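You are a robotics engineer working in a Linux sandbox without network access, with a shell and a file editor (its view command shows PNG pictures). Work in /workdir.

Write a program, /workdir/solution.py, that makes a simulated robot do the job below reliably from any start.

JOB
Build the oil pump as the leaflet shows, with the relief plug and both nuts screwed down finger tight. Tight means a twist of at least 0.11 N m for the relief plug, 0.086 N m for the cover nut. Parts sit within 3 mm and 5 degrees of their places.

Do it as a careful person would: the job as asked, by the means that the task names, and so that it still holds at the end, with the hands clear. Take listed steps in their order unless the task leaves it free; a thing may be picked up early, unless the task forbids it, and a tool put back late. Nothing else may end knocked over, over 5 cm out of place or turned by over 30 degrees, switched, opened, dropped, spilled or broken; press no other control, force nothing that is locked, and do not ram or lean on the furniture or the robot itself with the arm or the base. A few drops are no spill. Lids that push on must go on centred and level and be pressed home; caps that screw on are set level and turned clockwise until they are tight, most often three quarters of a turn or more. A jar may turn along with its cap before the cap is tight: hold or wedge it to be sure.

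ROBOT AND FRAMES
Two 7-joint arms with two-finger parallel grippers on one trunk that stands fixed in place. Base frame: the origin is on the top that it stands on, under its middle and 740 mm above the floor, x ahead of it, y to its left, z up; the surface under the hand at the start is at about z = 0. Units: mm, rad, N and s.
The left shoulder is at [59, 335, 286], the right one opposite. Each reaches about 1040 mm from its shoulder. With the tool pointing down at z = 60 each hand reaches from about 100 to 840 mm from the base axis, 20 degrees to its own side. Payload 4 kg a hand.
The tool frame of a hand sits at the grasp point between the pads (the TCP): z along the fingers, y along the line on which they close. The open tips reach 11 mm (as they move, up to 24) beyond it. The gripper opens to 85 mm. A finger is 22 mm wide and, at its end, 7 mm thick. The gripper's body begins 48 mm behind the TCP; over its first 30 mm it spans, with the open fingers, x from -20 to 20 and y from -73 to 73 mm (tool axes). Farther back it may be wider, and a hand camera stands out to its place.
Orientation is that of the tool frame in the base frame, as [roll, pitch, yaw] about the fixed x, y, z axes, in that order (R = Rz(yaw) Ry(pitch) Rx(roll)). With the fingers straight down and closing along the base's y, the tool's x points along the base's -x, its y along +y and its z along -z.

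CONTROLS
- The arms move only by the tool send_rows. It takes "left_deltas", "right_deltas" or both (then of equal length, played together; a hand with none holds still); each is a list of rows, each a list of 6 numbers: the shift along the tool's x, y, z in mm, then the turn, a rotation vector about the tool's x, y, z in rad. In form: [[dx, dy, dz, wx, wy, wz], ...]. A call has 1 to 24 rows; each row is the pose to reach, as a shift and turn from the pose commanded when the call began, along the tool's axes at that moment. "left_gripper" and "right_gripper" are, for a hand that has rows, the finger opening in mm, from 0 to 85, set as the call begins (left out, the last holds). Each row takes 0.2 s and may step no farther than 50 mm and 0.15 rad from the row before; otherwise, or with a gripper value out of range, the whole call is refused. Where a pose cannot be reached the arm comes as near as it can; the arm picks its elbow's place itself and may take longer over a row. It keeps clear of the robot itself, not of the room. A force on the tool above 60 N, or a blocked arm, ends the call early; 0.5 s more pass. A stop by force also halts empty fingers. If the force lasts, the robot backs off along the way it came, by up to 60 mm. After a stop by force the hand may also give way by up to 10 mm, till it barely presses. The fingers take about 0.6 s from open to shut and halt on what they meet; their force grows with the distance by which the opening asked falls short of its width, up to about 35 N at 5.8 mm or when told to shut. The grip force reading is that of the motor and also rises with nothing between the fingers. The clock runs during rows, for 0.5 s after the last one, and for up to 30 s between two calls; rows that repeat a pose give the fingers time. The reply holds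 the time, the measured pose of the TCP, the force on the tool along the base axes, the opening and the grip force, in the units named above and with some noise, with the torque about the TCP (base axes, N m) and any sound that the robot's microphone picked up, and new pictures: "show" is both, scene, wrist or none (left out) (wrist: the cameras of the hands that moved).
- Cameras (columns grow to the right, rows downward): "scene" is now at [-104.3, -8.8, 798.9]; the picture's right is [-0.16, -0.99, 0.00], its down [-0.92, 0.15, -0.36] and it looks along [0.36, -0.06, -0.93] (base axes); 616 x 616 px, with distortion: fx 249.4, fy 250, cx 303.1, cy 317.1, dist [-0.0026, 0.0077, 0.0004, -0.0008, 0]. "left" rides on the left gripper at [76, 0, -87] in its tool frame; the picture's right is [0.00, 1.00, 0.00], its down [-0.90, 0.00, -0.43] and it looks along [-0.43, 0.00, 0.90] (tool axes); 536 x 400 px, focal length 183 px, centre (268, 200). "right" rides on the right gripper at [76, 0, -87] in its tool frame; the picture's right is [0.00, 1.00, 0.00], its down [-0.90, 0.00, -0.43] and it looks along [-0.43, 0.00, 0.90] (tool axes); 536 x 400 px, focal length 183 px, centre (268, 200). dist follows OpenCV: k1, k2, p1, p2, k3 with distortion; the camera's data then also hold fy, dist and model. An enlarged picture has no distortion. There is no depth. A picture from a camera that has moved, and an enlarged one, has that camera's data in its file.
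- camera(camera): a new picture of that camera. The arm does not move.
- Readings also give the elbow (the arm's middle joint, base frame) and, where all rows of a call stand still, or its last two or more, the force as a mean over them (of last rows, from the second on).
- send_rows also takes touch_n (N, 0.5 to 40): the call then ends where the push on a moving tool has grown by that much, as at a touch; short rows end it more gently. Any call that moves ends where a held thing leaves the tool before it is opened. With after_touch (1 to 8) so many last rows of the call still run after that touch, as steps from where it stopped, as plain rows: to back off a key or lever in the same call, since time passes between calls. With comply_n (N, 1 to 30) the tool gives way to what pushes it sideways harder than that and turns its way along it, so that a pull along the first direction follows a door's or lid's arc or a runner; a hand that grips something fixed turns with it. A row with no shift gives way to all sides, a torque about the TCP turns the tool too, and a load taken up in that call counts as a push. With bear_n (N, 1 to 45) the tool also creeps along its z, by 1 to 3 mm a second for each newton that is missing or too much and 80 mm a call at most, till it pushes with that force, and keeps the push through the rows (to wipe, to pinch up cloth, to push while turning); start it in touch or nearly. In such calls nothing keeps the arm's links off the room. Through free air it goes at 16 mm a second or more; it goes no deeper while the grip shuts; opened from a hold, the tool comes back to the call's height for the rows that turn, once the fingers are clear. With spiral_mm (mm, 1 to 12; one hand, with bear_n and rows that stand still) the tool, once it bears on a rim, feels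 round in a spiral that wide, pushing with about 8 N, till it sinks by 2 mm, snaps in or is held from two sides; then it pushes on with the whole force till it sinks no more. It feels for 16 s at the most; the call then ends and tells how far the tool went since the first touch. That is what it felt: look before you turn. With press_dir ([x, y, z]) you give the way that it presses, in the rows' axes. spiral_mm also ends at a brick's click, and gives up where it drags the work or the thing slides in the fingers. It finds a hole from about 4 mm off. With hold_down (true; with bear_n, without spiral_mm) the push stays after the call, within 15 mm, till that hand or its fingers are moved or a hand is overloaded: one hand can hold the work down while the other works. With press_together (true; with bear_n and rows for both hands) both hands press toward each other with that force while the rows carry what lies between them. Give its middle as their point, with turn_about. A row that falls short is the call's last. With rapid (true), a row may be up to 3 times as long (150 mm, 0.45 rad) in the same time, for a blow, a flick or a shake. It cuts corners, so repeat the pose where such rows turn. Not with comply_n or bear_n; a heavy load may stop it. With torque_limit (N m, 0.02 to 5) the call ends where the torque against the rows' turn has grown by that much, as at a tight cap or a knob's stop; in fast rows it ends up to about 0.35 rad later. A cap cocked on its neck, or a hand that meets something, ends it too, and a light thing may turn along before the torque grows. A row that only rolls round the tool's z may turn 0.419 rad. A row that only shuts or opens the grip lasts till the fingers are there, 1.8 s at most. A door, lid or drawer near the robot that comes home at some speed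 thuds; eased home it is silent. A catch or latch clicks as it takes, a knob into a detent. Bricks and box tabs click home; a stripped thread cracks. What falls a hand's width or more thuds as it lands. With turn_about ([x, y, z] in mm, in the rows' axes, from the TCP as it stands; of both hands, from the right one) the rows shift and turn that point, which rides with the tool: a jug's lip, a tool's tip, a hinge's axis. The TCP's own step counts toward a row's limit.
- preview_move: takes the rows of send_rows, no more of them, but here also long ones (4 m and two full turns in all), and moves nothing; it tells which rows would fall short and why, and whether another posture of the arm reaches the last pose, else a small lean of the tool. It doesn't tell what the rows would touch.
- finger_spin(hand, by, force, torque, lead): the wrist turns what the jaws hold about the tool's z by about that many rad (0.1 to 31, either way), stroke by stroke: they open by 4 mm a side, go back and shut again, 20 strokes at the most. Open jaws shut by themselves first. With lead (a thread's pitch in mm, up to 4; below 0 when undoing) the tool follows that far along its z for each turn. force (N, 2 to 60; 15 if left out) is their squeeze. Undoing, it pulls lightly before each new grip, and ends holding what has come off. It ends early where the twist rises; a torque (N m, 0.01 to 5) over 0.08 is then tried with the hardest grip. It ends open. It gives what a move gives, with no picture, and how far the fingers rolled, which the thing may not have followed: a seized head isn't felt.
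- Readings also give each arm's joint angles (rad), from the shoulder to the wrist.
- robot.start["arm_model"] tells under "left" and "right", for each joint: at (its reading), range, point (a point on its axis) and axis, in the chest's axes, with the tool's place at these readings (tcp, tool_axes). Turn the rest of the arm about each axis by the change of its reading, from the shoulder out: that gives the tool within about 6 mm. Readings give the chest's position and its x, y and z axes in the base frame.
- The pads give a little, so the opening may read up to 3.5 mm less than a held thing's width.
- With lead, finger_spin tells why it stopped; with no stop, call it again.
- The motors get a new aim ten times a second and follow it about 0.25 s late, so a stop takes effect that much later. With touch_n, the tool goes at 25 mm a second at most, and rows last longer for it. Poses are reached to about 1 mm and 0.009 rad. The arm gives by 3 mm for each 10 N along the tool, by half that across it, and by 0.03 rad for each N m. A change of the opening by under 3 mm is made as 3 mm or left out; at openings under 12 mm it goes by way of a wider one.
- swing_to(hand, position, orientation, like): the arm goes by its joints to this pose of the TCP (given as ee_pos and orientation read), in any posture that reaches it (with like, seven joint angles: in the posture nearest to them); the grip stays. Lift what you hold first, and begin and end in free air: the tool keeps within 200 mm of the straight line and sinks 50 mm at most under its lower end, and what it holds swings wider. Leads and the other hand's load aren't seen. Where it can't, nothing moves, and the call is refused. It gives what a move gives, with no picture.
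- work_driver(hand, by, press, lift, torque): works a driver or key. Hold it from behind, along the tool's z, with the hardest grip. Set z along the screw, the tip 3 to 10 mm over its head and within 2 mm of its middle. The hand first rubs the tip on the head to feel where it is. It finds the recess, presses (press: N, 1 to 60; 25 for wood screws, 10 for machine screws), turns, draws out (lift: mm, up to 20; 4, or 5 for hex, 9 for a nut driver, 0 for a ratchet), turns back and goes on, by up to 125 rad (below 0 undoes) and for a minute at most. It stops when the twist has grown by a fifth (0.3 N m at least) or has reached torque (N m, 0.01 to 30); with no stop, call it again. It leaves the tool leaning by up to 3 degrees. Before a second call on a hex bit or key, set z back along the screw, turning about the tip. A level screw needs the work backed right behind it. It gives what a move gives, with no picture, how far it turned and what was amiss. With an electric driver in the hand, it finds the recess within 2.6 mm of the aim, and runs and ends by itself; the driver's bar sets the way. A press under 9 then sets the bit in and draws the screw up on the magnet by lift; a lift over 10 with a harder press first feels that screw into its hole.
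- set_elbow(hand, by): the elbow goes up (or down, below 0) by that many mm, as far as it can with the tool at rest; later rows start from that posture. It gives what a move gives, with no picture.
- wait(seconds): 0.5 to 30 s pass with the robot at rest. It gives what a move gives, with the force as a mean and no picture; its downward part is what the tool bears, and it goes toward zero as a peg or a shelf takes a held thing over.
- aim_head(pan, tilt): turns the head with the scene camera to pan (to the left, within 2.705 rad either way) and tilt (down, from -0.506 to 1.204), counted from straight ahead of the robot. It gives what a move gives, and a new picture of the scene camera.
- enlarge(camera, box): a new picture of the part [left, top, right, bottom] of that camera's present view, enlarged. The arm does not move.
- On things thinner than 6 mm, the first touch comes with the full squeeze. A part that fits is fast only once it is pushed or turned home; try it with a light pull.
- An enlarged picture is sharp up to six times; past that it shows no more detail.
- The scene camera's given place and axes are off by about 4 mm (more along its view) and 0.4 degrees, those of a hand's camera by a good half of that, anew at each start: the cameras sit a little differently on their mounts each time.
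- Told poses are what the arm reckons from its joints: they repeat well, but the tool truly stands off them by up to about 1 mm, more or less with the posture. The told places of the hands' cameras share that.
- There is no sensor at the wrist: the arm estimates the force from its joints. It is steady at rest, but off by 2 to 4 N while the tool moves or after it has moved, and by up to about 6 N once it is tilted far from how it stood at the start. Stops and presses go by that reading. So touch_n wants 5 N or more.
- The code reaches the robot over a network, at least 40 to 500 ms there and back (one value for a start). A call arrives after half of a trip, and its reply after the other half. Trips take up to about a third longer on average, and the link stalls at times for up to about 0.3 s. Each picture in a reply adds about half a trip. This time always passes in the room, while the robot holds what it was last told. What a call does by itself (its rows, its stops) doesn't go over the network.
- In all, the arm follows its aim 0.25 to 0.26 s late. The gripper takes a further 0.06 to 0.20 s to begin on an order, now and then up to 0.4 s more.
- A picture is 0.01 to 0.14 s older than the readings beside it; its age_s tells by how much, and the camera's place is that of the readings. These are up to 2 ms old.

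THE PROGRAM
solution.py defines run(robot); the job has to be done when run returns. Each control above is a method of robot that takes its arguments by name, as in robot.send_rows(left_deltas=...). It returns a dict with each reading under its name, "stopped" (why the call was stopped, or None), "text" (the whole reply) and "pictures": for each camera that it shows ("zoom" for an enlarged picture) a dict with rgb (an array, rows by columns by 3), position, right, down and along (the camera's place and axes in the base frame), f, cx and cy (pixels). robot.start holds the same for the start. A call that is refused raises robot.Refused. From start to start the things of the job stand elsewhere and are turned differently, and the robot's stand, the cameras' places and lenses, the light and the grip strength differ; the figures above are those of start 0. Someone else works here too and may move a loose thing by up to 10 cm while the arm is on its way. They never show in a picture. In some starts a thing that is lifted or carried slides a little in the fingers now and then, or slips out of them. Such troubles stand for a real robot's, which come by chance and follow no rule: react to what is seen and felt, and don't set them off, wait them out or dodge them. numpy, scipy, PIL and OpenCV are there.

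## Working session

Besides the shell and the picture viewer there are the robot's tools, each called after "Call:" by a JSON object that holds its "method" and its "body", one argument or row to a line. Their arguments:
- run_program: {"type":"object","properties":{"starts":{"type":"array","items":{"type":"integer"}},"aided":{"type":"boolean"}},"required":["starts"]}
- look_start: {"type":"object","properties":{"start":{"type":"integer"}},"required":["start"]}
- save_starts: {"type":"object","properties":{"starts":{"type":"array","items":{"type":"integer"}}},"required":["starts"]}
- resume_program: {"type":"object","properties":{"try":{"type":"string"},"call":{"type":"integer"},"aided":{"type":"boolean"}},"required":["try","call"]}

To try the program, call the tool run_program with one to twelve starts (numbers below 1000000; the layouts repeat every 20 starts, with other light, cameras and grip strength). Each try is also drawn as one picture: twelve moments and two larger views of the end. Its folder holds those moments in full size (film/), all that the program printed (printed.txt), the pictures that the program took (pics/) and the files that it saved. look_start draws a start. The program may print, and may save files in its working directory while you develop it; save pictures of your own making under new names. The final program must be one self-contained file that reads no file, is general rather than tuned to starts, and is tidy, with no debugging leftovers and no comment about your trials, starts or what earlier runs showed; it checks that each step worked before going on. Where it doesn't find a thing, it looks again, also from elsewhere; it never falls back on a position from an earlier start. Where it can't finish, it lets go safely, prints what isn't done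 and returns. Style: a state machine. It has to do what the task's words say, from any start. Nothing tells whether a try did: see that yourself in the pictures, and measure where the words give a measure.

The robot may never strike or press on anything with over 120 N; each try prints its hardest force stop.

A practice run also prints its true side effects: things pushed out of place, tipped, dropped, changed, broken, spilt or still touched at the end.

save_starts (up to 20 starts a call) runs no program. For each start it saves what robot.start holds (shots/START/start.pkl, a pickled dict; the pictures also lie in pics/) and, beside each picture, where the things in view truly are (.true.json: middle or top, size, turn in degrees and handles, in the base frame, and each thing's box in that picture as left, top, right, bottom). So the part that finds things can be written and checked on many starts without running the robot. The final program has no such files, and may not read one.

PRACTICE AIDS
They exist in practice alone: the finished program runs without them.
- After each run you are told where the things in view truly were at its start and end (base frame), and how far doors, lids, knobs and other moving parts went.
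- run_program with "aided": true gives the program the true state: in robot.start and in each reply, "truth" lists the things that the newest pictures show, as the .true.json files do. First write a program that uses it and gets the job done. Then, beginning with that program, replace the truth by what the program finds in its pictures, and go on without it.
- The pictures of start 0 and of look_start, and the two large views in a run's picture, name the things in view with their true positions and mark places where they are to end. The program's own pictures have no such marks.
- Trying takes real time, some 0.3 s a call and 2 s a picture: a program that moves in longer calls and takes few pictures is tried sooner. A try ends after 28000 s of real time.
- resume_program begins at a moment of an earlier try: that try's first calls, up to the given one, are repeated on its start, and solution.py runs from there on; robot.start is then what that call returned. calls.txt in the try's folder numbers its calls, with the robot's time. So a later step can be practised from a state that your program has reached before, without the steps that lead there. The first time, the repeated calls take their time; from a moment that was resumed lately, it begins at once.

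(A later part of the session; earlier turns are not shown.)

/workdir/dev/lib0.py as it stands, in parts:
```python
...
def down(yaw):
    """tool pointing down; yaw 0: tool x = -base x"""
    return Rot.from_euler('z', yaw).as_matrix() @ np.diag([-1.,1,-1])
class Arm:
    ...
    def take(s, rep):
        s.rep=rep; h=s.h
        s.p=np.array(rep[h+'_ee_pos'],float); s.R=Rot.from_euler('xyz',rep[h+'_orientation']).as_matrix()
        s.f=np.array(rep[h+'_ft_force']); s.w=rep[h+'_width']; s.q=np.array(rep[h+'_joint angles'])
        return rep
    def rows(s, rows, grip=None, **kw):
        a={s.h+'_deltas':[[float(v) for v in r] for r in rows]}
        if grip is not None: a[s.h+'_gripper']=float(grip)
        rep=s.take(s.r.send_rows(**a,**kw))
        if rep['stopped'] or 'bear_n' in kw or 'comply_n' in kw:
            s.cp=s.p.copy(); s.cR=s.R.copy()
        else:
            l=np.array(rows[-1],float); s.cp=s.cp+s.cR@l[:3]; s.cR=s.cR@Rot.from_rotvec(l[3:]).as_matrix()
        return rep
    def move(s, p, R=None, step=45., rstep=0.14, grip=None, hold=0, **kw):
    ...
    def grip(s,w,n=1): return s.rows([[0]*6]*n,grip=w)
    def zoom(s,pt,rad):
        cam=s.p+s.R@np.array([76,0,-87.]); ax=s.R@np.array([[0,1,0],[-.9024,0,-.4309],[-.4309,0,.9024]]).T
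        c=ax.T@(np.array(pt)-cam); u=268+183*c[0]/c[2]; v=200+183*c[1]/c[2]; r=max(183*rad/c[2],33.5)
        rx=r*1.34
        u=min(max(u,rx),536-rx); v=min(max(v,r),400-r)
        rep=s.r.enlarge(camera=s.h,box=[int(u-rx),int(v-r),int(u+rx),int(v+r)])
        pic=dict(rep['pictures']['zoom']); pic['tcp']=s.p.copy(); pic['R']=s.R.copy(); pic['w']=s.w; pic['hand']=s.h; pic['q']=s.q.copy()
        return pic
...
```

View /workdir/dev/v.png

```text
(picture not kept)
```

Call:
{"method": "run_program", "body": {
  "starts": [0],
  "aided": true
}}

```text
start 0: the program ran to its end; ended at 39 s after 20 calls; force stops 0; side effects: none; picture: runs/006_start0/film.png
truly, at the start (base frame, mm): drive gear middle [188.0, 187.0, 43.0], turned -170.0 degrees; idler gear middle [290.0, 37.0, 13.0], turned 164.0 degrees; relief plunger middle [183.0, -181.0, 10.0], turned -166.0 degrees; relief spring middle [440.0, -20.0, 16.0], turned 156.0 degrees; pump cover middle [540.0, 78.0, 14.0], turned 136.0 degrees; relief plug middle [375.0, -215.0, 11.0], turned -99.0 degrees; cover nut middle [165.0, 30.0, 6.0], turned -73.0 degrees; cover nut middle [376.0, -382.0, 6.0], turned -76.0 degrees; leaflet middle [581.0, -255.0, 133.0], turned -89.0 degrees; relief valve holder middle [295.0, -285.0, 11.0], turned -90.0 degrees; pump gear holder middle [272.0, 141.0, 13.0], turned -77.0 degrees; oil filter middle [680.0, 330.0, 55.0], turned -90.0 degrees; engine oil bottle middle [670.0, 450.0, 112.0], turned -82.0 degrees; brake cleaner can middle [680.0, -600.0, 108.0], turned -70.0 degrees
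truly, at the end (base frame, mm): drive gear middle [300.0, -54.0, 61.0], turned -165.0 degrees; idler gear middle [290.0, 37.0, 13.0], turned 164.0 degrees; relief plunger middle [183.0, -181.0, 10.0], turned -166.0 degrees; relief spring middle [440.0, -20.0, 16.0], turned 156.0 degrees; pump cover middle [540.0, 78.0, 14.0], turned 136.0 degrees; relief plug middle [375.0, -215.0, 11.0], turned -99.0 degrees; cover nut middle [165.0, 30.0, 6.0], turned -73.0 degrees; cover nut middle [376.0, -382.0, 6.0], turned -76.0 degrees; pump gear holder middle [272.0, 141.0, 13.0], turned -77.0 degrees; relief valve holder middle [295.0, -285.0, 11.0], turned -90.0 degrees; leaflet middle [581.0, -255.0, 133.0], turned -89.0 degrees; engine oil bottle middle [670.0, 450.0, 112.0], turned -82.0 degrees
, 193.0, 265.0], 'yaw': -89.0, 'tilt': 0, 'foot_top_z': [0.0, 265.0]}, {'name': 'engine oil bottle', 'centre': [670.0, 450.0, 112.0], 'size': [100.0, 60.0, 224.0], 'yaw': -82.0, 'tilt': 0, 'foot_top_z': [0.0, 224.0]}], 'pictures': {}}
at p [188.9 186.5  76.9] cmd-p [-0.1  0.  -0.6] rot [-0.0016  0.      0.0036] f [-0.5 -0.8  1. ] m [0.21, -0.11, 0.08] w 25.9 ff 0.1 stop None t 15.2
gripped p [188.9 186.5  77.1] cmd-p [-0.1  0.  -0.8] rot [-0.0016  0.      0.0036] f [-0.4 -0.6  1. ] m [0.2, -0.1, 0.07] w 11.5 ff 34.3 stop None t 16.7
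lifted p [188.3 186.3 191.1] cmd-p [ 0.5  0.2 -1.1] rot [-0.0006 -0.002   0.0036] f [ 0.5  0.9 -4.1] m [-0.03, 0.19, -0.07] w 11.5 ff 34.4 stop None t 18.6
over p [300.5 -53.4 123.6] cmd-p [ 0.28 -0.44 -0.3 ] rot [-0.0016  0.      0.0036] f [ 2.3  1.3 -1.2] m [-0.07, 0.32, 0.16] w 11.5 ff 35.2 stop None t 23.3
touch p [300.4 -53.3  95.1] cmd-p [0. 0. 0.] rot [0. 0. 0.] f [ 0.7  0.8 -0.8] m [0.02, 0.06, 0.12] w 11.5 ff 34.8 stop stopped in row 4 (right hand): the force on the tool changed by as much as was asked; the commanded pose now lies on the row's line, as far along as the tool got t 26.6
spiral p [301.  -55.4  95.6] cmd-p [0. 0. 0.] rot [0. 0. 0.] f [ 0.7  1.9 -2.1] m [-0.04, 0.13, 0.15] w 11.5 ff 34.8 stop stopped in row 3 (right hand): it sank and bears again, or is held from two sides; the commanded pose is now the measured one t 34.2
['clock: 34.2', "right joints allow a turn about the tool's z of: [6.283, -1.92]", 'the right tool went since the first touch: [0.1, -2.3, 0.5]', 'stopped in row 3 (right hand): it sank and bears again, or is held from two sides; the commanded pose is now the measured one']
   TRUTH [([300.0, -54.0, 61.0], -165.0, 0)]
clock: 37.7
left_ee_pos: [300.0, 480.1, 330.1]
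left_orientation: [-3.138, 0.003, 3.14]
left_ft_force: [-0.1, 1.8, -0.2]
left_moment: [-0.13, 0.36, 0.13]
left_width: 85.1
left_finger_force: 0.0
left_joint angles: [1.52, -0.894, 0.935, 1.864, 0.707, 1.831, 2.548]
left_elbow: [50.9, 655.1, 552.9]
right_ee_pos: [301.6, -55.0, 155.3]
right_orientation: [3.115, 0.002, -3.131]
right_ft_force: [0.0, 0.1, -1.2]
right_moment: [-0.04, 0.0, 0.01]
right_width: 30.1
right_finger_force: 0.0
right_joint angles: [0.124, 0.525, -0.993, 1.995, 0.553, 0.895, 1.745]
right_elbow: [266.0, -313.1, 652.0]
right joints allow a turn about the tool's z of: [6.283, -2.094]
chest position: [-0.1, -0.1, 285.7]
chest axes: [[1.0, 0.0, 0.0], [0.0, 1.0, 0.0], [0.0, 0.0, 1.0]]
head pan, tilt: [-0.157, 1.199]
```

```bash
cd /workdir; d=$(ls -d runs/* | tail -1); head -12 $d/printed.txt | cut -c1-1500
```

```text
{'stopped': None, 'text': 'right hand would fall short: row 2, 3 (row 2: joint 6, 7 at its end (1 is at the shoulder); short by 1.0 mm and 1.012 rad; no clear posture reaches the last pose from here)', 'right hand would fall short': 'row 2, 3 (row 2: joint 6, 7 at its end (1 is at the shoulder); short by 1.0 mm and 1.012 rad; no clear posture reaches the last pose from here)', 'truth': [{'name': 'drive gear', 'centre': [188.0, 187.0, 43.0], 'size': [40.0, 38.0, 86.0], 'yaw': -170.0, 'tilt': 0, 'foot_top_z': [0.0, 86.0]}, {'name': 'idler gear', 'centre': [290.0, 37.0, 13.0], 'size': [40.0, 38.0, 25.0], 'yaw': 164.0, 'tilt': 0, 'foot_top_z': [0.0, 25.0]}, {'name': 'relief plunger', 'centre': [183.0, -181.0, 10.0], 'size': [14.0, 14.0, 20.0], 'yaw': -166.0, 'tilt': 0, 'foot_top_z': [0.0, 20.0]}, {'name': 'relief spring', 'centre': [440.0, -20.0, 16.0], 'size': [13.0, 13.0, 32.0], 'yaw': 156.0, 'tilt': 0, 'foot_top_z': [0.0, 32.0]}, {'name': 'pump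 cover', 'centre': [540.0, 78.0, 14.0], 'size': [136.0, 80.0, 28.0], 'yaw': 136.0, 'tilt': 0, 'foot_top_z': [0.0, 28.0]}, {'name': 'relief plug', 'centre': [375.0, -215.0, 11.0], 'size': [25.0, 22.0, 21.0], 'yaw': -99.0, 'tilt': 0, 'foot_top_z': [0.0, 21.0]}, {'name': 'cover nut', 'centre': [165.0, 30.0, 6.0], 'size': [17.0, 17.0, 12.0], 'yaw': -73.0, 'tilt': 0, 'foot_top_z': [0.0, 12.0]}, {'name': 'cover nut', 'centre': [376.0, -382.0, 6.0], 'size': [17.0, 17.0, 12.0], 'yaw': -76.0, 'tilt': 0, 'foot_top_z': [0.0, 12.0]}, {'name': 'relie
at p [188.9 186.5  76.9] cmd-p [-0.1  0.  -0.6] rot [-0.0016  0.      0.0036] f [-0.5 -0.8  1. ] m [0.21, -0.11, 0.08] w 25.9 ff 0.1 stop None t 15.2
gripped p [188.9 186.5  77.1] cmd-p [-0.1  0.  -0.8] rot [-0.0016  0.      0.0036] f [-0.4 -0.6  1. ] m [0.2, -0.1, 0.07] w 11.5 ff 34.3 stop None t 16.7
lifted p [188.3 186.3 191.1] cmd-p [ 0.5  0.2 -1.1] rot [-0.0006 -0.002   0.0036] f [ 0.5  0.9 -4.1] m [-0.03, 0.19, -0.07] w 11.5 ff 34.4 stop None t 18.6
over p [300.5 -53.4 123.6] cmd-p [ 0.28 -0.44 -0.3 ] rot [-0.0016  0.      0.0036] f [ 2.3  1.3 -1.2] m [-0.07, 0.32, 0.16] w 11.5 ff 35.2 stop None t 23.3
touch p [300.4 -53.3  95.1] cmd-p [0. 0. 0.] rot [0. 0. 0.] f [ 0.7  0.8 -0.8] m [0.02, 0.06, 0.12] w 11.5 ff 34.8 stop stopped in row 4 (right hand): the force on the tool changed by as much as was asked; the commanded pose now lies on the row's line, as far along as the tool got t 26.6
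spiral p [301.  -55.4  95.6] cmd-p [0. 0. 0.] rot [0. 0. 0.] f [ 0.7  1.9 -2.1] m [-0.04, 0.13, 0.15] w 11.5 ff 34.8 stop stopped in row 3 (right hand): it sank and bears again, or is held from two sides; the commanded pose is now the measured one t 34.2
['clock: 34.2', "right joints allow a turn about the tool's z of: [6.283, -1.92]", 'the right tool went since the first touch: [0.1, -2.3, 0.5]', 'stopped in row 3 (right hand): it sank and bears again, or is held from two sides; the commanded pose is now the measured one']
   TRUTH [([300.0, -54.0, 61.0], -165.0, 0)]
clock: 37.7
left_ee_pos: [300.0, 480.1, 330.1]
left_orientation: [-3.138, 0.003, 3.14]
```

```bash
cd /workdir; cat > dev/common3.py <<'E'
def tip(w): return 24.3-57.15+np.sqrt(57.15**2-(w/2-5.5)**2)
PO=np.array([300.76,-70.84,0]); PR=Rot.from_euler('z',-90.06,degrees=True).as_matrix()
def P(x,y,z): return PO+PR@np.array([x,y,z])
def setup(robot):
    global a,rb; rb=robot; a=Arm(robot,'right'); return a
def T(name): 
    r=rb.camera(camera='right'); o=[(t['centre'],t['yaw'],t['tilt']) for t in r['truth'] if t['name']==name]; print('   TRUTH',name,o); return o
def extra(r): print('    ',[x for x in r['text'].split('\n') if not x.startswith(('left','right_','chest','head','clock'))])
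def st(t): print(t,'p',a.p,'f',a.f,'m',a.rep['right_moment'],'w',a.w,'q7',a.q[6],'stop',(a.rep['stopped'] or '')[29:70],'t',a.rep['clock'])
def pick(c,ztip,w,yaw,open_=14):
    R=down(yaw); a.move([a.cp[0],a.cp[1],170],a.cR); a.move([c[0],c[1],170],R,grip=w+open_)
    p=[c[0],c[1],ztip+tip(w)]; a.move([c[0],c[1],p[2]+25],R); a.move(p,R,step=10,hold=2); st('at')
    a.grip(0,2); st('gripped'); a.move([c[0],c[1],170],R,step=25); a.zoom(a.p+a.R[:,2]*30,30)
def insert(p,R,depth,spiral=True):
    a.move([p[0],p[1],170],R); a.move(p,R,hold=3); st('over'); a.zoom(a.p+a.R[:,2]*30,30)
    r=a.rows([[0,0,depth*(i+1)/4,0,0,0] for i in range(4)],touch_n=6); st('touch')
    if r['stopped'] and spiral and a.p[2]>p[2]-depth+3:
        r=a.rows([[0]*6]*3,bear_n=10,spiral_mm=3); st('spiral'); extra(r)
    a.zoom(a.p+a.R[:,2]*30,30)
def leave(w,name):
    a.grip(w,2); a.move(a.cp+[0,0,50]); return T(name)
E
cat > dev/e4.py <<'E'
def run(robot):
    a=setup(robot)
    pick((290.27,36),15,38,np.radians(-88))
    yi=T('idler gear')[0][1]
    ad=-165+90.06; need=(18-ad+(-90.06+180)-yi+18)%36-18; print('need',need)
    insert(P(17,0,57+15+tip(38)+4),down(np.radians(-88+need)),4+13)
    leave(50,'idler gear'); T('drive gear'); a.zoom(P(0,0,57),45)
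    pick((183.1,-181.4),12,14,0)
    insert(P(0,66,79+12+tip(14)+4),down(0),4+11)
    leave(24,'relief plunger'); a.zoom(P(0,66,79),20)
    pick((440,-20.8),22,13,0)
    insert(P(0,66,79+22+tip(13)+4),down(0),4+21)
    leave(24,'relief spring'); a.zoom(P(0,66,79),20)
    pick((375.3,-215.9),11,22,np.radians(21))
    insert(P(0,66,79+11+tip(22)+14),down(np.radians(21)),14+9,False)
    T('relief plug')
E
cat dev/lib0.py dev/common3.py dev/e4.py > solution.py
```

```text
(no output)
```

Call:
{"method": "resume_program", "body": {
  "try": "006_start0",
  "call": 18,
  "aided": true
}}

```text
start 0: the program ran to its end; ended at 139 s after 64 calls; force stops 0; side effects: none; picture: runs/007_start0/film.png
truly, at the start (base frame, mm): drive gear middle [188.0, 187.0, 43.0], turned -170.0 degrees; idler gear middle [290.0, 37.0, 13.0], turned 164.0 degrees; relief plunger middle [183.0, -181.0, 10.0], turned -166.0 degrees; relief spring middle [440.0, -20.0, 16.0], turned 156.0 degrees; pump cover middle [540.0, 78.0, 14.0], turned 136.0 degrees; relief plug middle [375.0, -215.0, 11.0], turned -99.0 degrees; cover nut middle [165.0, 30.0, 6.0], turned -73.0 degrees; cover nut middle [376.0, -382.0, 6.0], turned -76.0 degrees; leaflet middle [581.0, -255.0, 133.0], turned -89.0 degrees; relief valve holder middle [295.0, -285.0, 11.0], turned -90.0 degrees; pump gear holder middle [272.0, 141.0, 13.0], turned -77.0 degrees; oil filter middle [680.0, 330.0, 55.0], turned -90.0 degrees; engine oil bottle middle [670.0, 450.0, 112.0], turned -82.0 degrees; brake cleaner can middle [680.0, -600.0, 108.0], turned -70.0 degrees
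truly, at the end (base frame, mm): drive gear middle [300.0, -53.0, 61.0], turned -166.0 degrees; idler gear middle [300.0, -87.0, 45.0], turned 148.0 degrees; relief plunger middle [183.0, -181.0, 10.0], turned -166.0 degrees; relief spring middle [440.0, -20.0, 16.0], turned 156.0 degrees; pump cover middle [540.0, 78.0, 14.0], turned 136.0 degrees; relief plug middle [375.0, -215.0, 11.0], turned -99.0 degrees; cover nut middle [165.0, 30.0, 6.0], turned -73.0 degrees; cover nut middle [376.0, -382.0, 6.0], turned -76.0 degrees; relief valve holder middle [295.0, -285.0, 11.0], turned -90.0 degrees; pump gear holder middle [272.0, 141.0, 13.0], turned -77.0 degrees; leaflet middle [581.0, -255.0, 133.0], turned -89.0 degrees; engine oil bottle middle [670.0, 450.0, 112.0], turned -82.0 degrees
at p [289.4  35.5  37.5] f [ 0.3 -0.6  1.3] m [0.14, 0.06, 0.12] w 51.8 q7 0.194 stop  t 45.8
gripped p [289.5  35.5  37.6] f [ 0.2 -0.6  1.4] m [0.17, 0.05, 0.1] w 38.4 q7 0.192 stop  t 47.5
   TRUTH idler gear [([290.0, 37.0, 145.0], 164.0, 0)]
need -17.120000000000005
over p [300.2 -86.9  98.6] f [-0.2  0.3 -1.2] m [0.01, 0.05, 0.05] w 38.4 q7 0.206 stop  t 55.1
touch p [300.  -87.3  92. ] f [ 0.4 -0.2 -1.9] m [0.14, 0.08, -0.01] w 38.4 q7 0.197 stop : the force on the tool changed by as muc t 57.4
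spiral p [300.2 -88.5  80. ] f [-0.6 -0.3  0.2] m [0.09, -0.01, 0.07] w 38.4 q7 0.199 stop : it sank and bears again, or is held fro t 65.7
     ["right joints allow a turn about the tool's z of: [4.887, -3.665]", 'the right tool went since the first touch: [0.6, -0.9, 0.2]', 'stopped in row 3 (right hand): it sank and bears again, or is held from two sides; the commanded pose is now the measured one']
   TRUTH idler gear [([300.0, -87.0, 45.0], 148.0, 0)]
   TRUTH drive gear [([300.0, -53.0, 61.0], -166.0, 0)]
at p [ 183.4 -181.1  112.1] f [ 1.1 -1.4 -0.3] m [0.21, 0.1, 0.08] w 27.5 q7 1.593 stop  t 80.0
gripped p [ 183.2 -181.2  112. ] f [ 1.2 -1.4 -0.3] m [0.21, 0.11, 0.07] w 0.0 q7 1.595 stop  t 82.0
over p [366.9 -71.5 195.1] f [ 0.7 -1.1  1.2] m [0.19, 0.11, 0.13] w 0.0 q7 1.831 stop  t 89.0
touch p [367.4 -71.3 180.2] f [ 0.2 -0.1  0.7] m [0.14, 0.03, 0.16] w 0.0 q7 1.81 stop  t 91.4
   TRUTH relief plunger [([183.0, -181.0, 10.0], -166.0, 0)]
at p [439.9 -21.9 123.3] f [ 0.2 -1.1  0.7] m [0.27, 0.07, 0.1] w 26.9 q7 1.817 stop  t 103.2
gripped p [439.9 -21.9 123.3] f [ 0.2 -1.1  0.8] m [0.27, 0.08, 0.1] w 0.0 q7 1.817 stop  t 105.0
over p [367.8 -71.8 205.2] f [-1.3  1.8  1. ] m [-0.13, -0.23, 0.2] w 0.0 q7 1.841 stop  t 111.3
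touch p [367.4 -71.5 179.9] f [-0.4  0.1  1.7] m [0.04, -0.06, 0.19] w 0.0 q7 1.806 stop  t 114.0
   TRUTH relief spring [([440.0, -20.0, 16.0], 156.0, 0)]
at p [ 375.5 -216.7  110.6] f [0.8 0.7 0.9] m [0.05, 0.24, 0.01] w 35.8 q7 2.246 stop  t 126.8
gripped p [ 375.6 -216.7  110.7] f [0.8 0.7 0.9] m [0.04, 0.25, 0.02] w 0.0 q7 2.246 stop  t 128.6
over p [367.5 -72.  204.9] f [ 0.1 -0.2 -0.8] m [0.04, 0.01, 0.05] w 0.0 q7 2.159 stop  t 135.0
touch p [367.8 -71.8 181.1] f [ 0.2 -0.9  0.9] m [0.31, -0.01, 0.19] w 0.0 q7 2.128 stop  t 137.4
   TRUTH relief plug [([375.0, -215.0, 11.0], -99.0, 0)]
```

```bash
cd /workdir; d=runs/007_start0; sed -n 19,46p $d/calls.txt | tr '\n' ';'; for f in $d/pics/*.json; do echo $(basename $f) $(cut -c1-110 $f); done | grep -v true | head -14
```

```text
19 38.8 s send_rows;20 42.2 s send_rows;21 43.9 s send_rows;22 45.8 s send_rows;23 47.5 s send_rows;24 49.6 s send_rows;25 50.1 s enlarge;26 50.7 s camera;27 53.2 s send_rows;28 55.1 s send_rows;29 55.5 s enlarge;30 57.4 s send_rows;31 65.7 s send_rows;32 66.1 s enlarge;33 68.0 s send_rows;34 70.1 s send_rows;35 70.5 s camera;36 71.2 s camera;37 71.8 s enlarge;38 73.2 s send_rows;39 77.0 s send_rows;40 78.9 s send_rows;41 80.0 s send_rows;42 82.0 s send_rows;43 84.2 s send_rows;44 84.6 s enlarge;45 87.1 s send_rows;46 89.0 s send_rows;033_zoom.json {"position": [288.8, 111.1, 256.0], "right": [0.9993, 0.0359, -0.007], "down": [0.0355, -0.9012, 0.4321], "alo
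034_right.json {"position": [288.8, 111.0, 255.8], "right": [0.9993, 0.0359, -0.0071], "down": [0.0355, -0.9011, 0.4322], "al
038_zoom.json {"position": [320.8, -13.5, 184.5], "right": [0.9656, -0.2599, -0.0023], "down": [-0.2329, -0.8692, 0.4361], "
042_zoom.json {"position": [320.7, -16.1, 166.9], "right": [0.9678, -0.2516, -0.008], "down": [-0.2242, -0.876, 0.4271], "al
045_right.json {"position": [320.8, -17.0, 216.1], "right": [0.9678, -0.2515, -0.0085], "down": [-0.2239, -0.8761, 0.4269], "
046_right.json {"position": [320.8, -17.0, 216.1], "right": [0.9678, -0.2515, -0.0084], "down": [-0.2239, -0.8762, 0.4268], "
048_zoom.json {"position": [320.8, -17.0, 216.1], "right": [0.9678, -0.2515, -0.0084], "down": [-0.2239, -0.8762, 0.4268], "
057_zoom.json {"position": [108.6, -183.4, 331.8], "right": [0.001, 1.0, 0.0024], "down": [0.9017, -0.0019, 0.4325], "along"
060_zoom.json {"position": [291.7, -72.2, 281.3], "right": [0.0009, 1.0, 0.0021], "down": [0.9015, -0.0017, 0.4326], "along"
063_zoom.json {"position": [292.4, -72.0, 266.0], "right": [0.0009, 1.0, 0.0017], "down": [0.9017, -0.0016, 0.4323], "along"
067_right.json {"position": [291.9, -71.7, 316.4], "right": [0.0012, 1.0, 0.0019], "down": [0.9015, -0.002, 0.4326], "along":
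068_zoom.json {"position": [291.9, -71.7, 316.2], "right": [0.0012, 1.0, 0.0018], "down": [0.9017, -0.0019, 0.4322], "along"
077_zoom.json {"position": [365.5, -21.8, 331.9], "right": [0.0012, 1.0, 0.0021], "down": [0.9019, -0.002, 0.4321], "along":
080_zoom.json {"position": [292.6, -72.4, 291.2], "right": [0.0016, 1.0, 0.0022], "down": [0.9015, -0.0024, 0.4328], "along"
```

```bash
cd /workdir; cat > dev/e5.py <<'E'
def run(robot):
    a=setup(robot); print(a.q,a.rep['right_elbow'])
    for z in (61,36):
        r=a.move([183.1,-181.4,z],down(0),step=25); st('m'); print(a.q,r['right_elbow'],[k for k in r if not k.startswith('left')]); extra(r)
        a.cp=a.p.copy(); a.cR=a.R.copy()
    print(robot.preview_move(right_deltas=[[0,0,a.p[2]-36,0,0,0]])['text'])
    print(robot.preview_move(right_deltas=[[0,0,-10,0,0,0]])['text'])
E
cat dev/lib0.py dev/common3.py dev/e5.py > solution.py
```

```text
(no output)
```

Call:
{"method": "resume_program", "body": {
  "try": "007_start0",
  "call": 39
}}

```text
start 0: the program ran to its end; ended at 81 s after 4 calls; force stops 0; side effects: none; picture: runs/008_start0/film.png
truly, at the start (base frame, mm): drive gear middle [188.0, 187.0, 43.0], turned -170.0 degrees; idler gear middle [290.0, 37.0, 13.0], turned 164.0 degrees; relief plunger middle [183.0, -181.0, 10.0], turned -166.0 degrees; relief spring middle [440.0, -20.0, 16.0], turned 156.0 degrees; pump cover middle [540.0, 78.0, 14.0], turned 136.0 degrees; relief plug middle [375.0, -215.0, 11.0], turned -99.0 degrees; cover nut middle [165.0, 30.0, 6.0], turned -73.0 degrees; cover nut middle [376.0, -382.0, 6.0], turned -76.0 degrees; leaflet middle [581.0, -255.0, 133.0], turned -89.0 degrees; relief valve holder middle [295.0, -285.0,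 11.0], turned -90.0 degrees; pump gear holder middle [272.0, 141.0, 13.0], turned -77.0 degrees; oil filter middle [680.0, 330.0, 55.0], turned -90.0 degrees; engine oil bottle middle [670.0, 450.0, 112.0], turned -82.0 degrees; brake cleaner can middle [680.0, -600.0, 108.0], turned -70.0 degrees
truly, at the end (base frame, mm): drive gear middle [300.0, -53.0, 61.0], turned -166.0 degrees; idler gear middle [300.0, -87.0, 45.0], turned 148.0 degrees; relief plunger middle [183.0, -181.0, 10.0], turned -166.0 degrees; relief spring middle [440.0, -20.0, 16.0], turned 156.0 degrees; pump cover middle [540.0, 78.0, 14.0], turned 136.0 degrees; relief plug middle [375.0, -215.0, 11.0], turned -99.0 degrees; cover nut middle [165.0, 30.0, 6.0], turned -73.0 degrees; relief valve holder middle [295.0, -285.0, 11.0], turned -90.0 degrees; pump gear holder middle [272.0, 141.0, 13.0], turned -77.0 degrees; leaflet middle [581.0, -255.0, 133.0], turned -89.0 degrees; engine oil bottle middle [670.0, 450.0, 112.0], turned -82.0 degrees
[-0.024 -0.061 -0.822  2.417 -0.072  0.766  2.396] [28.9, -336.9, 706.1]
m p [ 183.6 -181.9  113. ] f [ 0.5 -0.9  1. ] m [0.15, 0.04, 0.07] w 27.5 q7 1.728 stop  t 78.8
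[-0.017  0.264 -1.035  2.529  0.464  0.522  1.728] [163.9, -340.1, 693.1] ['stopped', 'text', 'clock', 'right_ee_pos', 'right_orientation', 'right_ft_force', 'right_moment', 'right_width', 'right_finger_force', 'right_joint angles', 'right_elbow', 'right hand out of reach, approached as far as the arm can', "right joints allow a turn about the tool's z of", 'chest position', 'chest axes', 'head pan, tilt', 'pictures']
     ['right hand out of reach, approached as far as the arm can: row 3 (row 3: joint 4 at its end (1 is at the shoulder); short by 8.0 mm and 0.0 rad)', "right joints allow a turn about the tool's z of: [5.061, -2.618]"]
m p [ 183.5 -181.8  112.1] f [ 0.6 -0.9  1.9] m [0.22, 0.08, 0.18] w 27.5 q7 1.653 stop  t 79.9
[-0.051  0.293 -1.093  2.531  0.527  0.536  1.653] [174.9, -344.9, 690.2] ['stopped', 'text', 'clock', 'right_ee_pos', 'right_orientation', 'right_ft_force', 'right_moment', 'right_width', 'right_finger_force', 'right_joint angles', 'right_elbow', 'right hand out of reach, approached as far as the arm can', "right joints allow a turn about the tool's z of", 'chest position', 'chest axes', 'head pan, tilt', 'pictures']
     ['right hand out of reach, approached as far as the arm can: row 1 (row 1: joint 4 at its end (1 is at the shoulder); short by 18.0 mm and 0.0 rad)', "right joints allow a turn about the tool's z of: [5.061, -2.443]"]
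right hand would fall short: row 1 (row 1: joint 4 at its end (1 is at the shoulder); short by 75.0 mm and 0.0 rad; no clear posture reaches the last pose from here; it does with the tool turned by [-0.262, 0.0, 0.0] rad about the base axes)
every row is in reach
```

```bash
cd /workdir; python3 - <<'E'
s=open('dev/lib0.py').read()
s=s.replace("if rep['stopped'] or 'bear_n'","short=[k for k in rep if 'out of reach' in k]\n        if short: print('SHORT',rep[short[0]]); rep['stopped']='x'*29+'short'\n        if rep['stopped'] or 'bear_n'")
open('dev/lib0.py','w').write(s)
s=open('dev/common3.py').read()
s=s.replace("def setup(robot):\n    global a,rb; rb=robot; a=Arm(robot,'right'); return a","def setup(robot,h='right'):\n    global a,rb; rb=robot; a=Arm(robot,h); return a").replace("a.rep['right_moment']","a.rep[a.h+'_moment']").replace("camera='right'","camera=a.h")
open('dev/common3.py','w').write(s)
E
cat > dev/e6.py <<'E'
def run(robot):
    global a
    r=setup(robot); r.move([320,-90,200]); r.move([330,-400,250],down(0))
    l=setup(robot,'left'); l.move([300,-100,250],down(0))
    pick((183.1,-181.4),12,14,0)
    insert(P(0,66,79+12+tip(14)+4),down(0),4+11)
    leave(24,'relief plunger'); a.zoom(P(0,66,79),20)
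    l.move([300,0,200]); l.move([300,400,250])
    a=r
    pick((440,-20.8),22,13,0)
    insert(P(0,66,79+22+tip(13)+4),down(0),4+21)
    leave(24,'relief spring'); a.zoom(P(0,66,79),20)
    pick((375.3,-215.9),11,22,np.radians(21))
    insert(P(0,66,79+11+tip(22)+14),down(np.radians(21)),14+9,False)
    T('relief plug')
E
cat dev/lib0.py dev/common3.py dev/e6.py > solution.py
```

```text
(no output)
```

Call:
{"method": "resume_program", "body": {
  "try": "007_start0",
  "call": 36,
  "aided": true
}}

```text
start 0: the program ran to its end; ended at 150 s after 50 calls; force stops 0; side effects: op plug is still touched; picture: runs/009_start0/film.png
truly, at the start (base frame, mm): drive gear middle [188.0, 187.0, 43.0], turned -170.0 degrees; idler gear middle [290.0, 37.0, 13.0], turned 164.0 degrees; relief plunger middle [183.0, -181.0, 10.0], turned -166.0 degrees; relief spring middle [440.0, -20.0, 16.0], turned 156.0 degrees; pump cover middle [540.0, 78.0, 14.0], turned 136.0 degrees; relief plug middle [375.0, -215.0, 11.0], turned -99.0 degrees; cover nut middle [165.0, 30.0, 6.0], turned -73.0 degrees; cover nut middle [376.0, -382.0, 6.0], turned -76.0 degrees; leaflet middle [581.0, -255.0, 133.0], turned -89.0 degrees; relief valve holder middle [295.0, -285.0, 11.0], turned -90.0 degrees; pump gear holder middle [272.0, 141.0, 13.0], turned -77.0 degrees; oil filter middle [680.0, 330.0, 55.0], turned -90.0 degrees; engine oil bottle middle [670.0, 450.0, 112.0], turned -82.0 degrees; brake cleaner can middle [680.0, -600.0, 108.0], turned -70.0 degrees
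truly, at the end (base frame, mm): drive gear middle [300.0, -53.0, 61.0], turned -166.0 degrees; idler gear middle [300.0, -87.0, 45.0], turned 148.0 degrees; relief spring middle [367.0, -71.0, 54.0], turned 171.0 degrees; pump cover middle [540.0, 78.0, 14.0], turned 136.0 degrees; relief plug middle [366.0, -70.0, 89.0], turned -99.0 degrees; cover nut middle [165.0, 30.0, 6.0], turned -73.0 degrees; cover nut middle [376.0, -382.0, 6.0], turned -76.0 degrees; relief valve holder middle [295.0, -285.0, 11.0], turned -90.0 degrees; pump gear holder middle [272.0, 141.0, 13.0], turned -77.0 degrees; leaflet middle [581.0, -255.0, 133.0], turned -89.0 degrees; engine oil bottle middle [670.0, 450.0, 112.0], turned -82.0 degrees; oil filter middle [680.0, 330.0, 55.0], turned -90.0 degrees
at p [ 184.  -182.4   37.1] f [ 0.2  0.3 -0.1] m [0.18, 0.15, -0.1] w 27.5 q7 2.375 stop  t 89.3
gripped p [ 184.  -182.4   37. ] f [-0.1  0.3 -0.1] m [0.18, 0.1, -0.09] w 13.4 q7 2.375 stop  t 91.1
over p [367.4 -71.2 119.5] f [ 0.1 -0.2 -0.3] m [-0.08, 0.24, 0.18] w 13.4 q7 2.738 stop  t 97.7
touch p [367.5 -71.1 105.6] f [-1.9  1.2  3.2] m [0.02, -0.1, 0.23] w 13.4 q7 2.747 stop  t 100.1
   TRUTH relief plunger [([366.0, -70.0, 28.0], -157.0, 0)]
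at p [439.9 -20.6  47. ] f [ 0.3 -0.3  0.8] m [0.17, 0.03, 0.13] w 26.9 q7 1.787 stop  t 117.0
gripped p [440.  -20.6  47.2] f [ 0.3 -0.3  0.9] m [0.16, 0.03, 0.13] w 12.8 q7 1.787 stop  t 118.7
over p [365.9 -70.6 129.9] f [ 1.8 -1.5  0.2] m [0.36, 0.28, 0.08] w 12.8 q7 1.777 stop  t 124.4
touch p [366.8 -70.8 104.5] f [ 0.9 -0.8  1.2] m [0.26, 0.21, 0.17] w 12.8 q7 1.738 stop  t 126.9
   TRUTH relief spring [([367.0, -71.0, 54.0], 171.0, 0)]
at p [ 375.1 -215.2   34.8] f [-0.6  0.2  0.7] m [0.1, -0.14, 0.21] w 36.5 q7 2.11 stop  t 138.0
gripped p [ 375.2 -215.3   34.9] f [-0.5  0.1  0.8] m [0.11, -0.15, 0.21] w 22.1 q7 2.11 stop  t 139.7
over p [366.2 -70.7 128.2] f [ 0.5 -0.9 -0.3] m [0.2, 0.05, 0.11] w 22.1 q7 2.093 stop  t 145.9
touch p [365.9 -70.  113.5] f [ 0.1  0.  -0.2] m [0.13, -0.11, 0.07] w 22.1 q7 2.068 stop : the force on the tool changed by as muc t 148.4
   TRUTH relief plug [([366.0, -70.0, 89.0], -99.0, 0)]
```

```bash
cd /workdir; cat > dev/e7.py <<'E'
def spin(**k):
    r=a.take(rb.finger_spin(hand=a.h,**k)); a.cp=a.p.copy(); a.cR=a.R.copy(); st('spin'); extra(r); print('    yaw',np.degrees(np.arctan2(-a.R[1,0],-a.R[0,0])).round(1), a.R[:,2].round(3))
def run(robot):
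    a=setup(robot)
    spin(by=3.0,lead=1.5,torque=0.2); T('relief plug')
    spin(by=6.0,lead=1.5,torque=0.2); T('relief plug')
    spin(by=20.0,lead=1.5,torque=0.2); T('relief plug'); a.zoom(P(0,66,79),20)
    spin(by=20.0,lead=1.5,torque=0.2); T('relief plug'); a.zoom(P(0,66,79),20)
    print([k for k in a.rep if not k.startswith('left')])
E
cat dev/lib0.py dev/common3.py dev/e7.py > solution.py
```

```text
(no output)
```

Call:
{"method": "resume_program", "body": {
  "try": "009_start0",
  "call": 85,
  "aided": true
}}

```text
start 0: the program ran to its end; ended at 279 s after 10 calls; force stops 0; side effects: none; picture: runs/010_start0/film.png
truly, at the start (base frame, mm): drive gear middle [188.0, 187.0, 43.0], turned -170.0 degrees; idler gear middle [290.0, 37.0, 13.0], turned 164.0 degrees; relief plunger middle [183.0, -181.0, 10.0], turned -166.0 degrees; relief spring middle [440.0, -20.0, 16.0], turned 156.0 degrees; pump cover middle [540.0, 78.0, 14.0], turned 136.0 degrees; relief plug middle [375.0, -215.0, 11.0], turned -99.0 degrees; cover nut middle [165.0, 30.0, 6.0], turned -73.0 degrees; cover nut middle [376.0, -382.0, 6.0], turned -76.0 degrees; leaflet middle [581.0, -255.0, 133.0], turned -89.0 degrees; relief valve holder middle [295.0, -285.0, 11.0], turned -90.0 degrees; pump gear holder middle [272.0, 141.0, 13.0], turned -77.0 degrees; oil filter middle [680.0, 330.0, 55.0], turned -90.0 degrees; engine oil bottle middle [670.0, 450.0, 112.0], turned -82.0 degrees; brake cleaner can middle [680.0, -600.0, 108.0], turned -70.0 degrees
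truly, at the end (base frame, mm): drive gear middle [300.0, -53.0, 61.0], turned -166.0 degrees; idler gear middle [300.0, -87.0, 45.0], turned 148.0 degrees; relief spring middle [367.0, -71.0, 54.0], turned 171.0 degrees; pump cover middle [540.0, 78.0, 14.0], turned 136.0 degrees; relief plug middle [366.0, -70.0, 82.0], turned -166.0 degrees; cover nut middle [165.0, 30.0, 6.0], turned -73.0 degrees; cover nut middle [376.0, -382.0, 6.0], turned -76.0 degrees; relief valve holder middle [295.0, -285.0, 11.0], turned -90.0 degrees; pump gear holder middle [272.0, 141.0, 13.0], turned -77.0 degrees; leaflet middle [581.0, -255.0, 133.0], turned -89.0 degrees; engine oil bottle middle [670.0, 450.0, 112.0], turned -82.0 degrees; oil filter middle [680.0, 330.0, 55.0], turned -90.0 degrees
spin p [365.6 -70.6 111.7] f [ 0.1 -0.4  1. ] m [0.19, -0.02, 0.05] w 32.6 q7 -0.34 stop  t 158.3
     ['fingers rolled: 3.002', 'strokes: 2']
    yaw -151.1 [ 0.003 -0.    -1.   ]
   TRUTH relief plug [([366.0, -70.0, 87.0], 89.0, 0)]
spin p [366.1 -70.3 110.2] f [-0.2 -0.2  0.7] m [0.08, -0.08, 0.11] w 32.6 q7 -2.501 stop  t 181.9
     ['fingers rolled: 6.004', 'strokes: 3']
    yaw 45.2 [ 0.005  0.    -1.   ]
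   TRUTH relief plug [([366.0, -70.0, 86.0], 105.0, 0)]
spin p [366.3 -70.1 107. ] f [-0.7 -0.5  0. ] m [0.12, -0.06, 0.01] w 32.6 q7 -3.065 stop  t 253.8
     ['fingers rolled: 16.406', 'strokes: 6']
    yaw 5.0 [ 0.001 -0.014 -1.   ]
   TRUTH relief plug [([366.0, -70.0, 82.0], -115.0, 0)]
spin p [365.8 -70.  107.5] f [ 0.9 -0.4 -0.7] m [0.21, 0.15, -0.04] w 32.6 q7 -0.452 stop o the torque asked for t 277.9
     ['fingers rolled: 0.716', 'strokes: 2', 'stopped: the twist at the wrist rose to the torque asked for']
    yaw -166.9 [ 0.01  -0.012 -1.   ]
   TRUTH relief plug [([366.0, -70.0, 82.0], -166.0, 0)]
['stopped', 'text', 'clock', 'right_ee_pos', 'right_orientation', 'right_ft_force', 'right_mean force', 'right_moment', 'right_width', 'right_finger_force', 'right_joint angles', 'right_elbow', 'chest position', 'chest axes', 'head pan, tilt', 'fingers rolled', 'strokes', 'truth', 'pictures']
```

```bash
cd /workdir; cat >> dev/common3.py <<'E'
def spin(**k):
    r=a.take(rb.finger_spin(hand=a.h,**k)); a.cp=a.p.copy(); a.cR=a.R.copy(); st('spin'); extra(r); print('    yaw',np.degrees(np.arctan2(-a.R[1,0],-a.R[0,0])).round(1), a.R[:,2].round(3))
E
cat > dev/e8.py <<'E'
def run(robot):
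    a=setup(robot)
    a.move(a.cp+[0,0,60]); a.move([350,-70,170],down(np.radians(-90))); a.move([250,-70,120],down(0),hold=2); a.zoom(P(0,66,79),20)
    pick((552.7,65.4),13,26,np.radians(-43.7)); T('pump cover')
    a.move([300,-54,190],down(np.radians(23)))
    R=down(np.radians(89.9)); p=P(-17,0,108+13+tip(26))
    a.move([p[0],p[1],170],R); a.move(p,R,hold=3); st('over'); a.zoom(a.p+a.R[:,2]*30,60)
    r=a.rows([[0,0,53*(i+1)/4,0,0,0] for i in range(4)],touch_n=6); st('touch'); T('pump cover')
    if a.p[2]>p[2]-49:
        r=a.rows([[0]*6]*3,bear_n=10,spiral_mm=3); st('spiral'); extra(r); T('pump cover')
    leave(40,'pump cover'); a.zoom(P(0,0,70),70)
    pick((165.84,29.1),3,13,np.radians(17.2)); T('cover nut')
    insert(P(-52,-24,73+3+tip(13)+4),down(np.radians(17)),4+5,False); T('cover nut')
    spin(by=3.0,lead=1.25,torque=0.15); T('cover nut')
    spin(by=12.0,lead=1.25,torque=0.15); T('cover nut')
    spin(by=12.0,lead=1.25,torque=0.15); T('cover nut')
    spin(by=12.0,lead=1.25,torque=0.15); T('cover nut')
    a.move(a.cp+[0,0,50]);a.zoom(P(-52,-24,70),20)
E
cat dev/lib0.py dev/common3.py dev/e8.py > solution.py
```

```text
(no output)
```

Call:
{"method": "resume_program", "body": {
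  "try": "010_start0",
  "call": 94,
  "aided": true
}}

```text
start 0: the program ran to its end; ended at 519 s after 46 calls; force stops 0; side effects: none; picture: runs/011_start0/film.png
truly, at the start (base frame, mm): drive gear middle [188.0, 187.0, 43.0], turned -170.0 degrees; idler gear middle [290.0, 37.0, 13.0], turned 164.0 degrees; relief plunger middle [183.0, -181.0, 10.0], turned -166.0 degrees; relief spring middle [440.0, -20.0, 16.0], turned 156.0 degrees; pump cover middle [540.0, 78.0, 14.0], turned 136.0 degrees; relief plug middle [375.0, -215.0, 11.0], turned -99.0 degrees; cover nut middle [165.0, 30.0, 6.0], turned -73.0 degrees; cover nut middle [376.0, -382.0, 6.0], turned -76.0 degrees; leaflet middle [581.0, -255.0, 133.0], turned -89.0 degrees; relief valve holder middle [295.0, -285.0, 11.0], turned -90.0 degrees; pump gear holder middle [272.0, 141.0, 13.0], turned -77.0 degrees; oil filter middle [680.0, 330.0, 55.0], turned -90.0 degrees; engine oil bottle middle [670.0, 450.0, 112.0], turned -82.0 degrees; brake cleaner can middle [680.0, -600.0, 108.0], turned -70.0 degrees
truly, at the end (base frame, mm): drive gear middle [300.0, -53.0, 61.0], turned -166.0 degrees; pump cover middle [301.0, -70.0, 71.0], turned -90.0 degrees; relief plug middle [366.0, -70.0, 82.0], turned -166.0 degrees; cover nut middle [276.0, -18.0, 71.0], turned -132.0 degrees; pump gear holder middle [272.0, 141.0, 13.0], turned -77.0 degrees; relief valve holder middle [295.0, -285.0, 11.0], turned -90.0 degrees; leaflet middle [581.0, -255.0, 133.0], turned -89.0 degrees; engine oil bottle middle [670.0, 450.0, 112.0], turned -82.0 degrees; oil filter middle [680.0, 330.0, 55.0], turned -90.0 degrees
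at p [552.5  65.2  37.8] f [0.2 0.4 0.5] m [0.07, -0.04, 0.14] w 40.0 q7 1.487 stop  t 295.5
gripped p [552.7  65.3  38. ] f [-0.4 -0.5  2.2] m [0.21, -0.08, 0.17] w 25.9 q7 1.487 stop  t 298.0
   TRUTH pump cover [([540.0, 78.0, 146.0], 136.0, 0)]
over p [300.5 -53.7 145.1] f [ 1.3 -0.1 -1.4] m [0.14, 0.11, 0.14] w 25.9 q7 2.944 stop  t 308.9
touch p [300.4 -53.5  95.1] f [ 1.   0.2 -1.2] m [0.11, 0.19, 0.17] w 25.9 q7 2.859 stop : the force on the tool changed by as muc t 312.9
   TRUTH pump cover [([301.0, -71.0, 72.0], -90.0, 0)]
   TRUTH pump cover [([301.0, -70.0, 71.0], -90.0, 0)]
at p [166.   29.4  27.7] f [0.1 0.9 1.1] m [0.0, 0.06, 0.16] w 27.2 q7 1.255 stop  t 325.4
gripped p [166.1  29.5  27.9] f [0.1 0.9 1.1] m [0.0, 0.06, 0.16] w 12.8 q7 1.255 stop  t 327.1
   TRUTH cover nut [([165.0, 29.0, 148.0], -73.0, 0)]
over p [276.6 -19.1 104.6] f [-0.5  0.5  0.6] m [0.01, -0.13, 0.06] w 12.8 q7 1.726 stop  t 334.0
touch p [276.8 -18.1 102.8] f [-0.7 -1.3 -0.6] m [0.26, -0.15, 0.11] w 12.8 q7 1.723 stop : the force on the tool changed by as muc t 336.1
   TRUTH cover nut [([276.0, -18.0, 81.0], -73.0, 0)]
spin p [275.7 -18.  101.9] f [0.5 1.  0.1] m [0.08, 0.08, 0.1] w 21.1 q7 -0.646 stop  t 346.7
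     ['fingers rolled: 3.002', 'strokes: 2']
    yaw -155.2 [-0.    -0.004 -1.   ]
   TRUTH cover nut [([276.0, -18.0, 78.0], 115.0, 0)]
spin p [275.9 -18.2  99.9] f [ 2.3  0.3 -0.8] m [0.18, 0.4, 0.06] w 19.8 q7 -2.545 stop  t 395.4
     ['fingers rolled: 12.008', 'strokes: 5']
    yaw 57.2 [ 0.004  0.008 -1.   ]
   TRUTH cover nut [([276.0, -18.0, 76.0], 148.0, 0)]
spin p [275.8 -19.   97.6] f [-0.3  2.   0.5] m [-0.16, 0.0, 0.07] w 19.8 q7 -2.121 stop  t 452.8
     ['fingers rolled: 12.008', 'strokes: 5']
    yaw 89.2 [ 0.009  0.011 -1.   ]
   TRUTH cover nut [([276.0, -18.0, 74.0], 179.0, 0)]
spin p [275.9 -18.6  96.3] f [ 0.3  0.2 -0.6] m [0.09, 0.16, 0.0] w 19.8 q7 -0.618 stop o the torque asked for t 516.4
     ['fingers rolled: 11.327', 'strokes: 6', 'stopped: the twist at the wrist rose to the torque asked for']
    yaw -161.5 [ 0.     0.009 -1.   ]
   TRUTH cover nut [([276.0, -18.0, 71.0], -132.0, 0)]
```

```bash
cd /workdir; cat > dev/mont.py <<'E'
import sys,glob,cv2,numpy as np,os
# mont.py run [pattern] [from] [to] [cols] [width]
r=sys.argv[1]; d=glob.glob(f'runs/{r}*')[0]; pat=sys.argv[2] if len(sys.argv)>2 else '*'
fs=sorted(glob.glob(f'{d}/pics/{pat}.png')); a=int(sys.argv[3]) if len(sys.argv)>3 else 0; b=int(sys.argv[4]) if len(sys.argv)>4 else 9999
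fs=[f for f in fs if a<=int(os.path.basename(f).split('_')[0])<=b]
cols=int(sys.argv[5]) if len(sys.argv)>5 else 4; w=int(sys.argv[6]) if len(sys.argv)>6 else 375; h=w*400//536
ims=[]
for f in fs:
    im=cv2.resize(cv2.imread(f),(w,h),interpolation=cv2.INTER_AREA); cv2.putText(im,os.path.basename(f)[:-4],(3,14),0,.5,(255,0,255),1); ims.append(im)
while len(ims)%cols: ims.append(np.zeros_like(ims[0]))
cv2.imwrite('dev/v.png',np.vstack([np.hstack(ims[i:i+cols]) for i in range(0,len(ims),cols)])); print(len(fs))
E
python3 dev/mont.py 011 '*zoom' 100
```

```text
8
```

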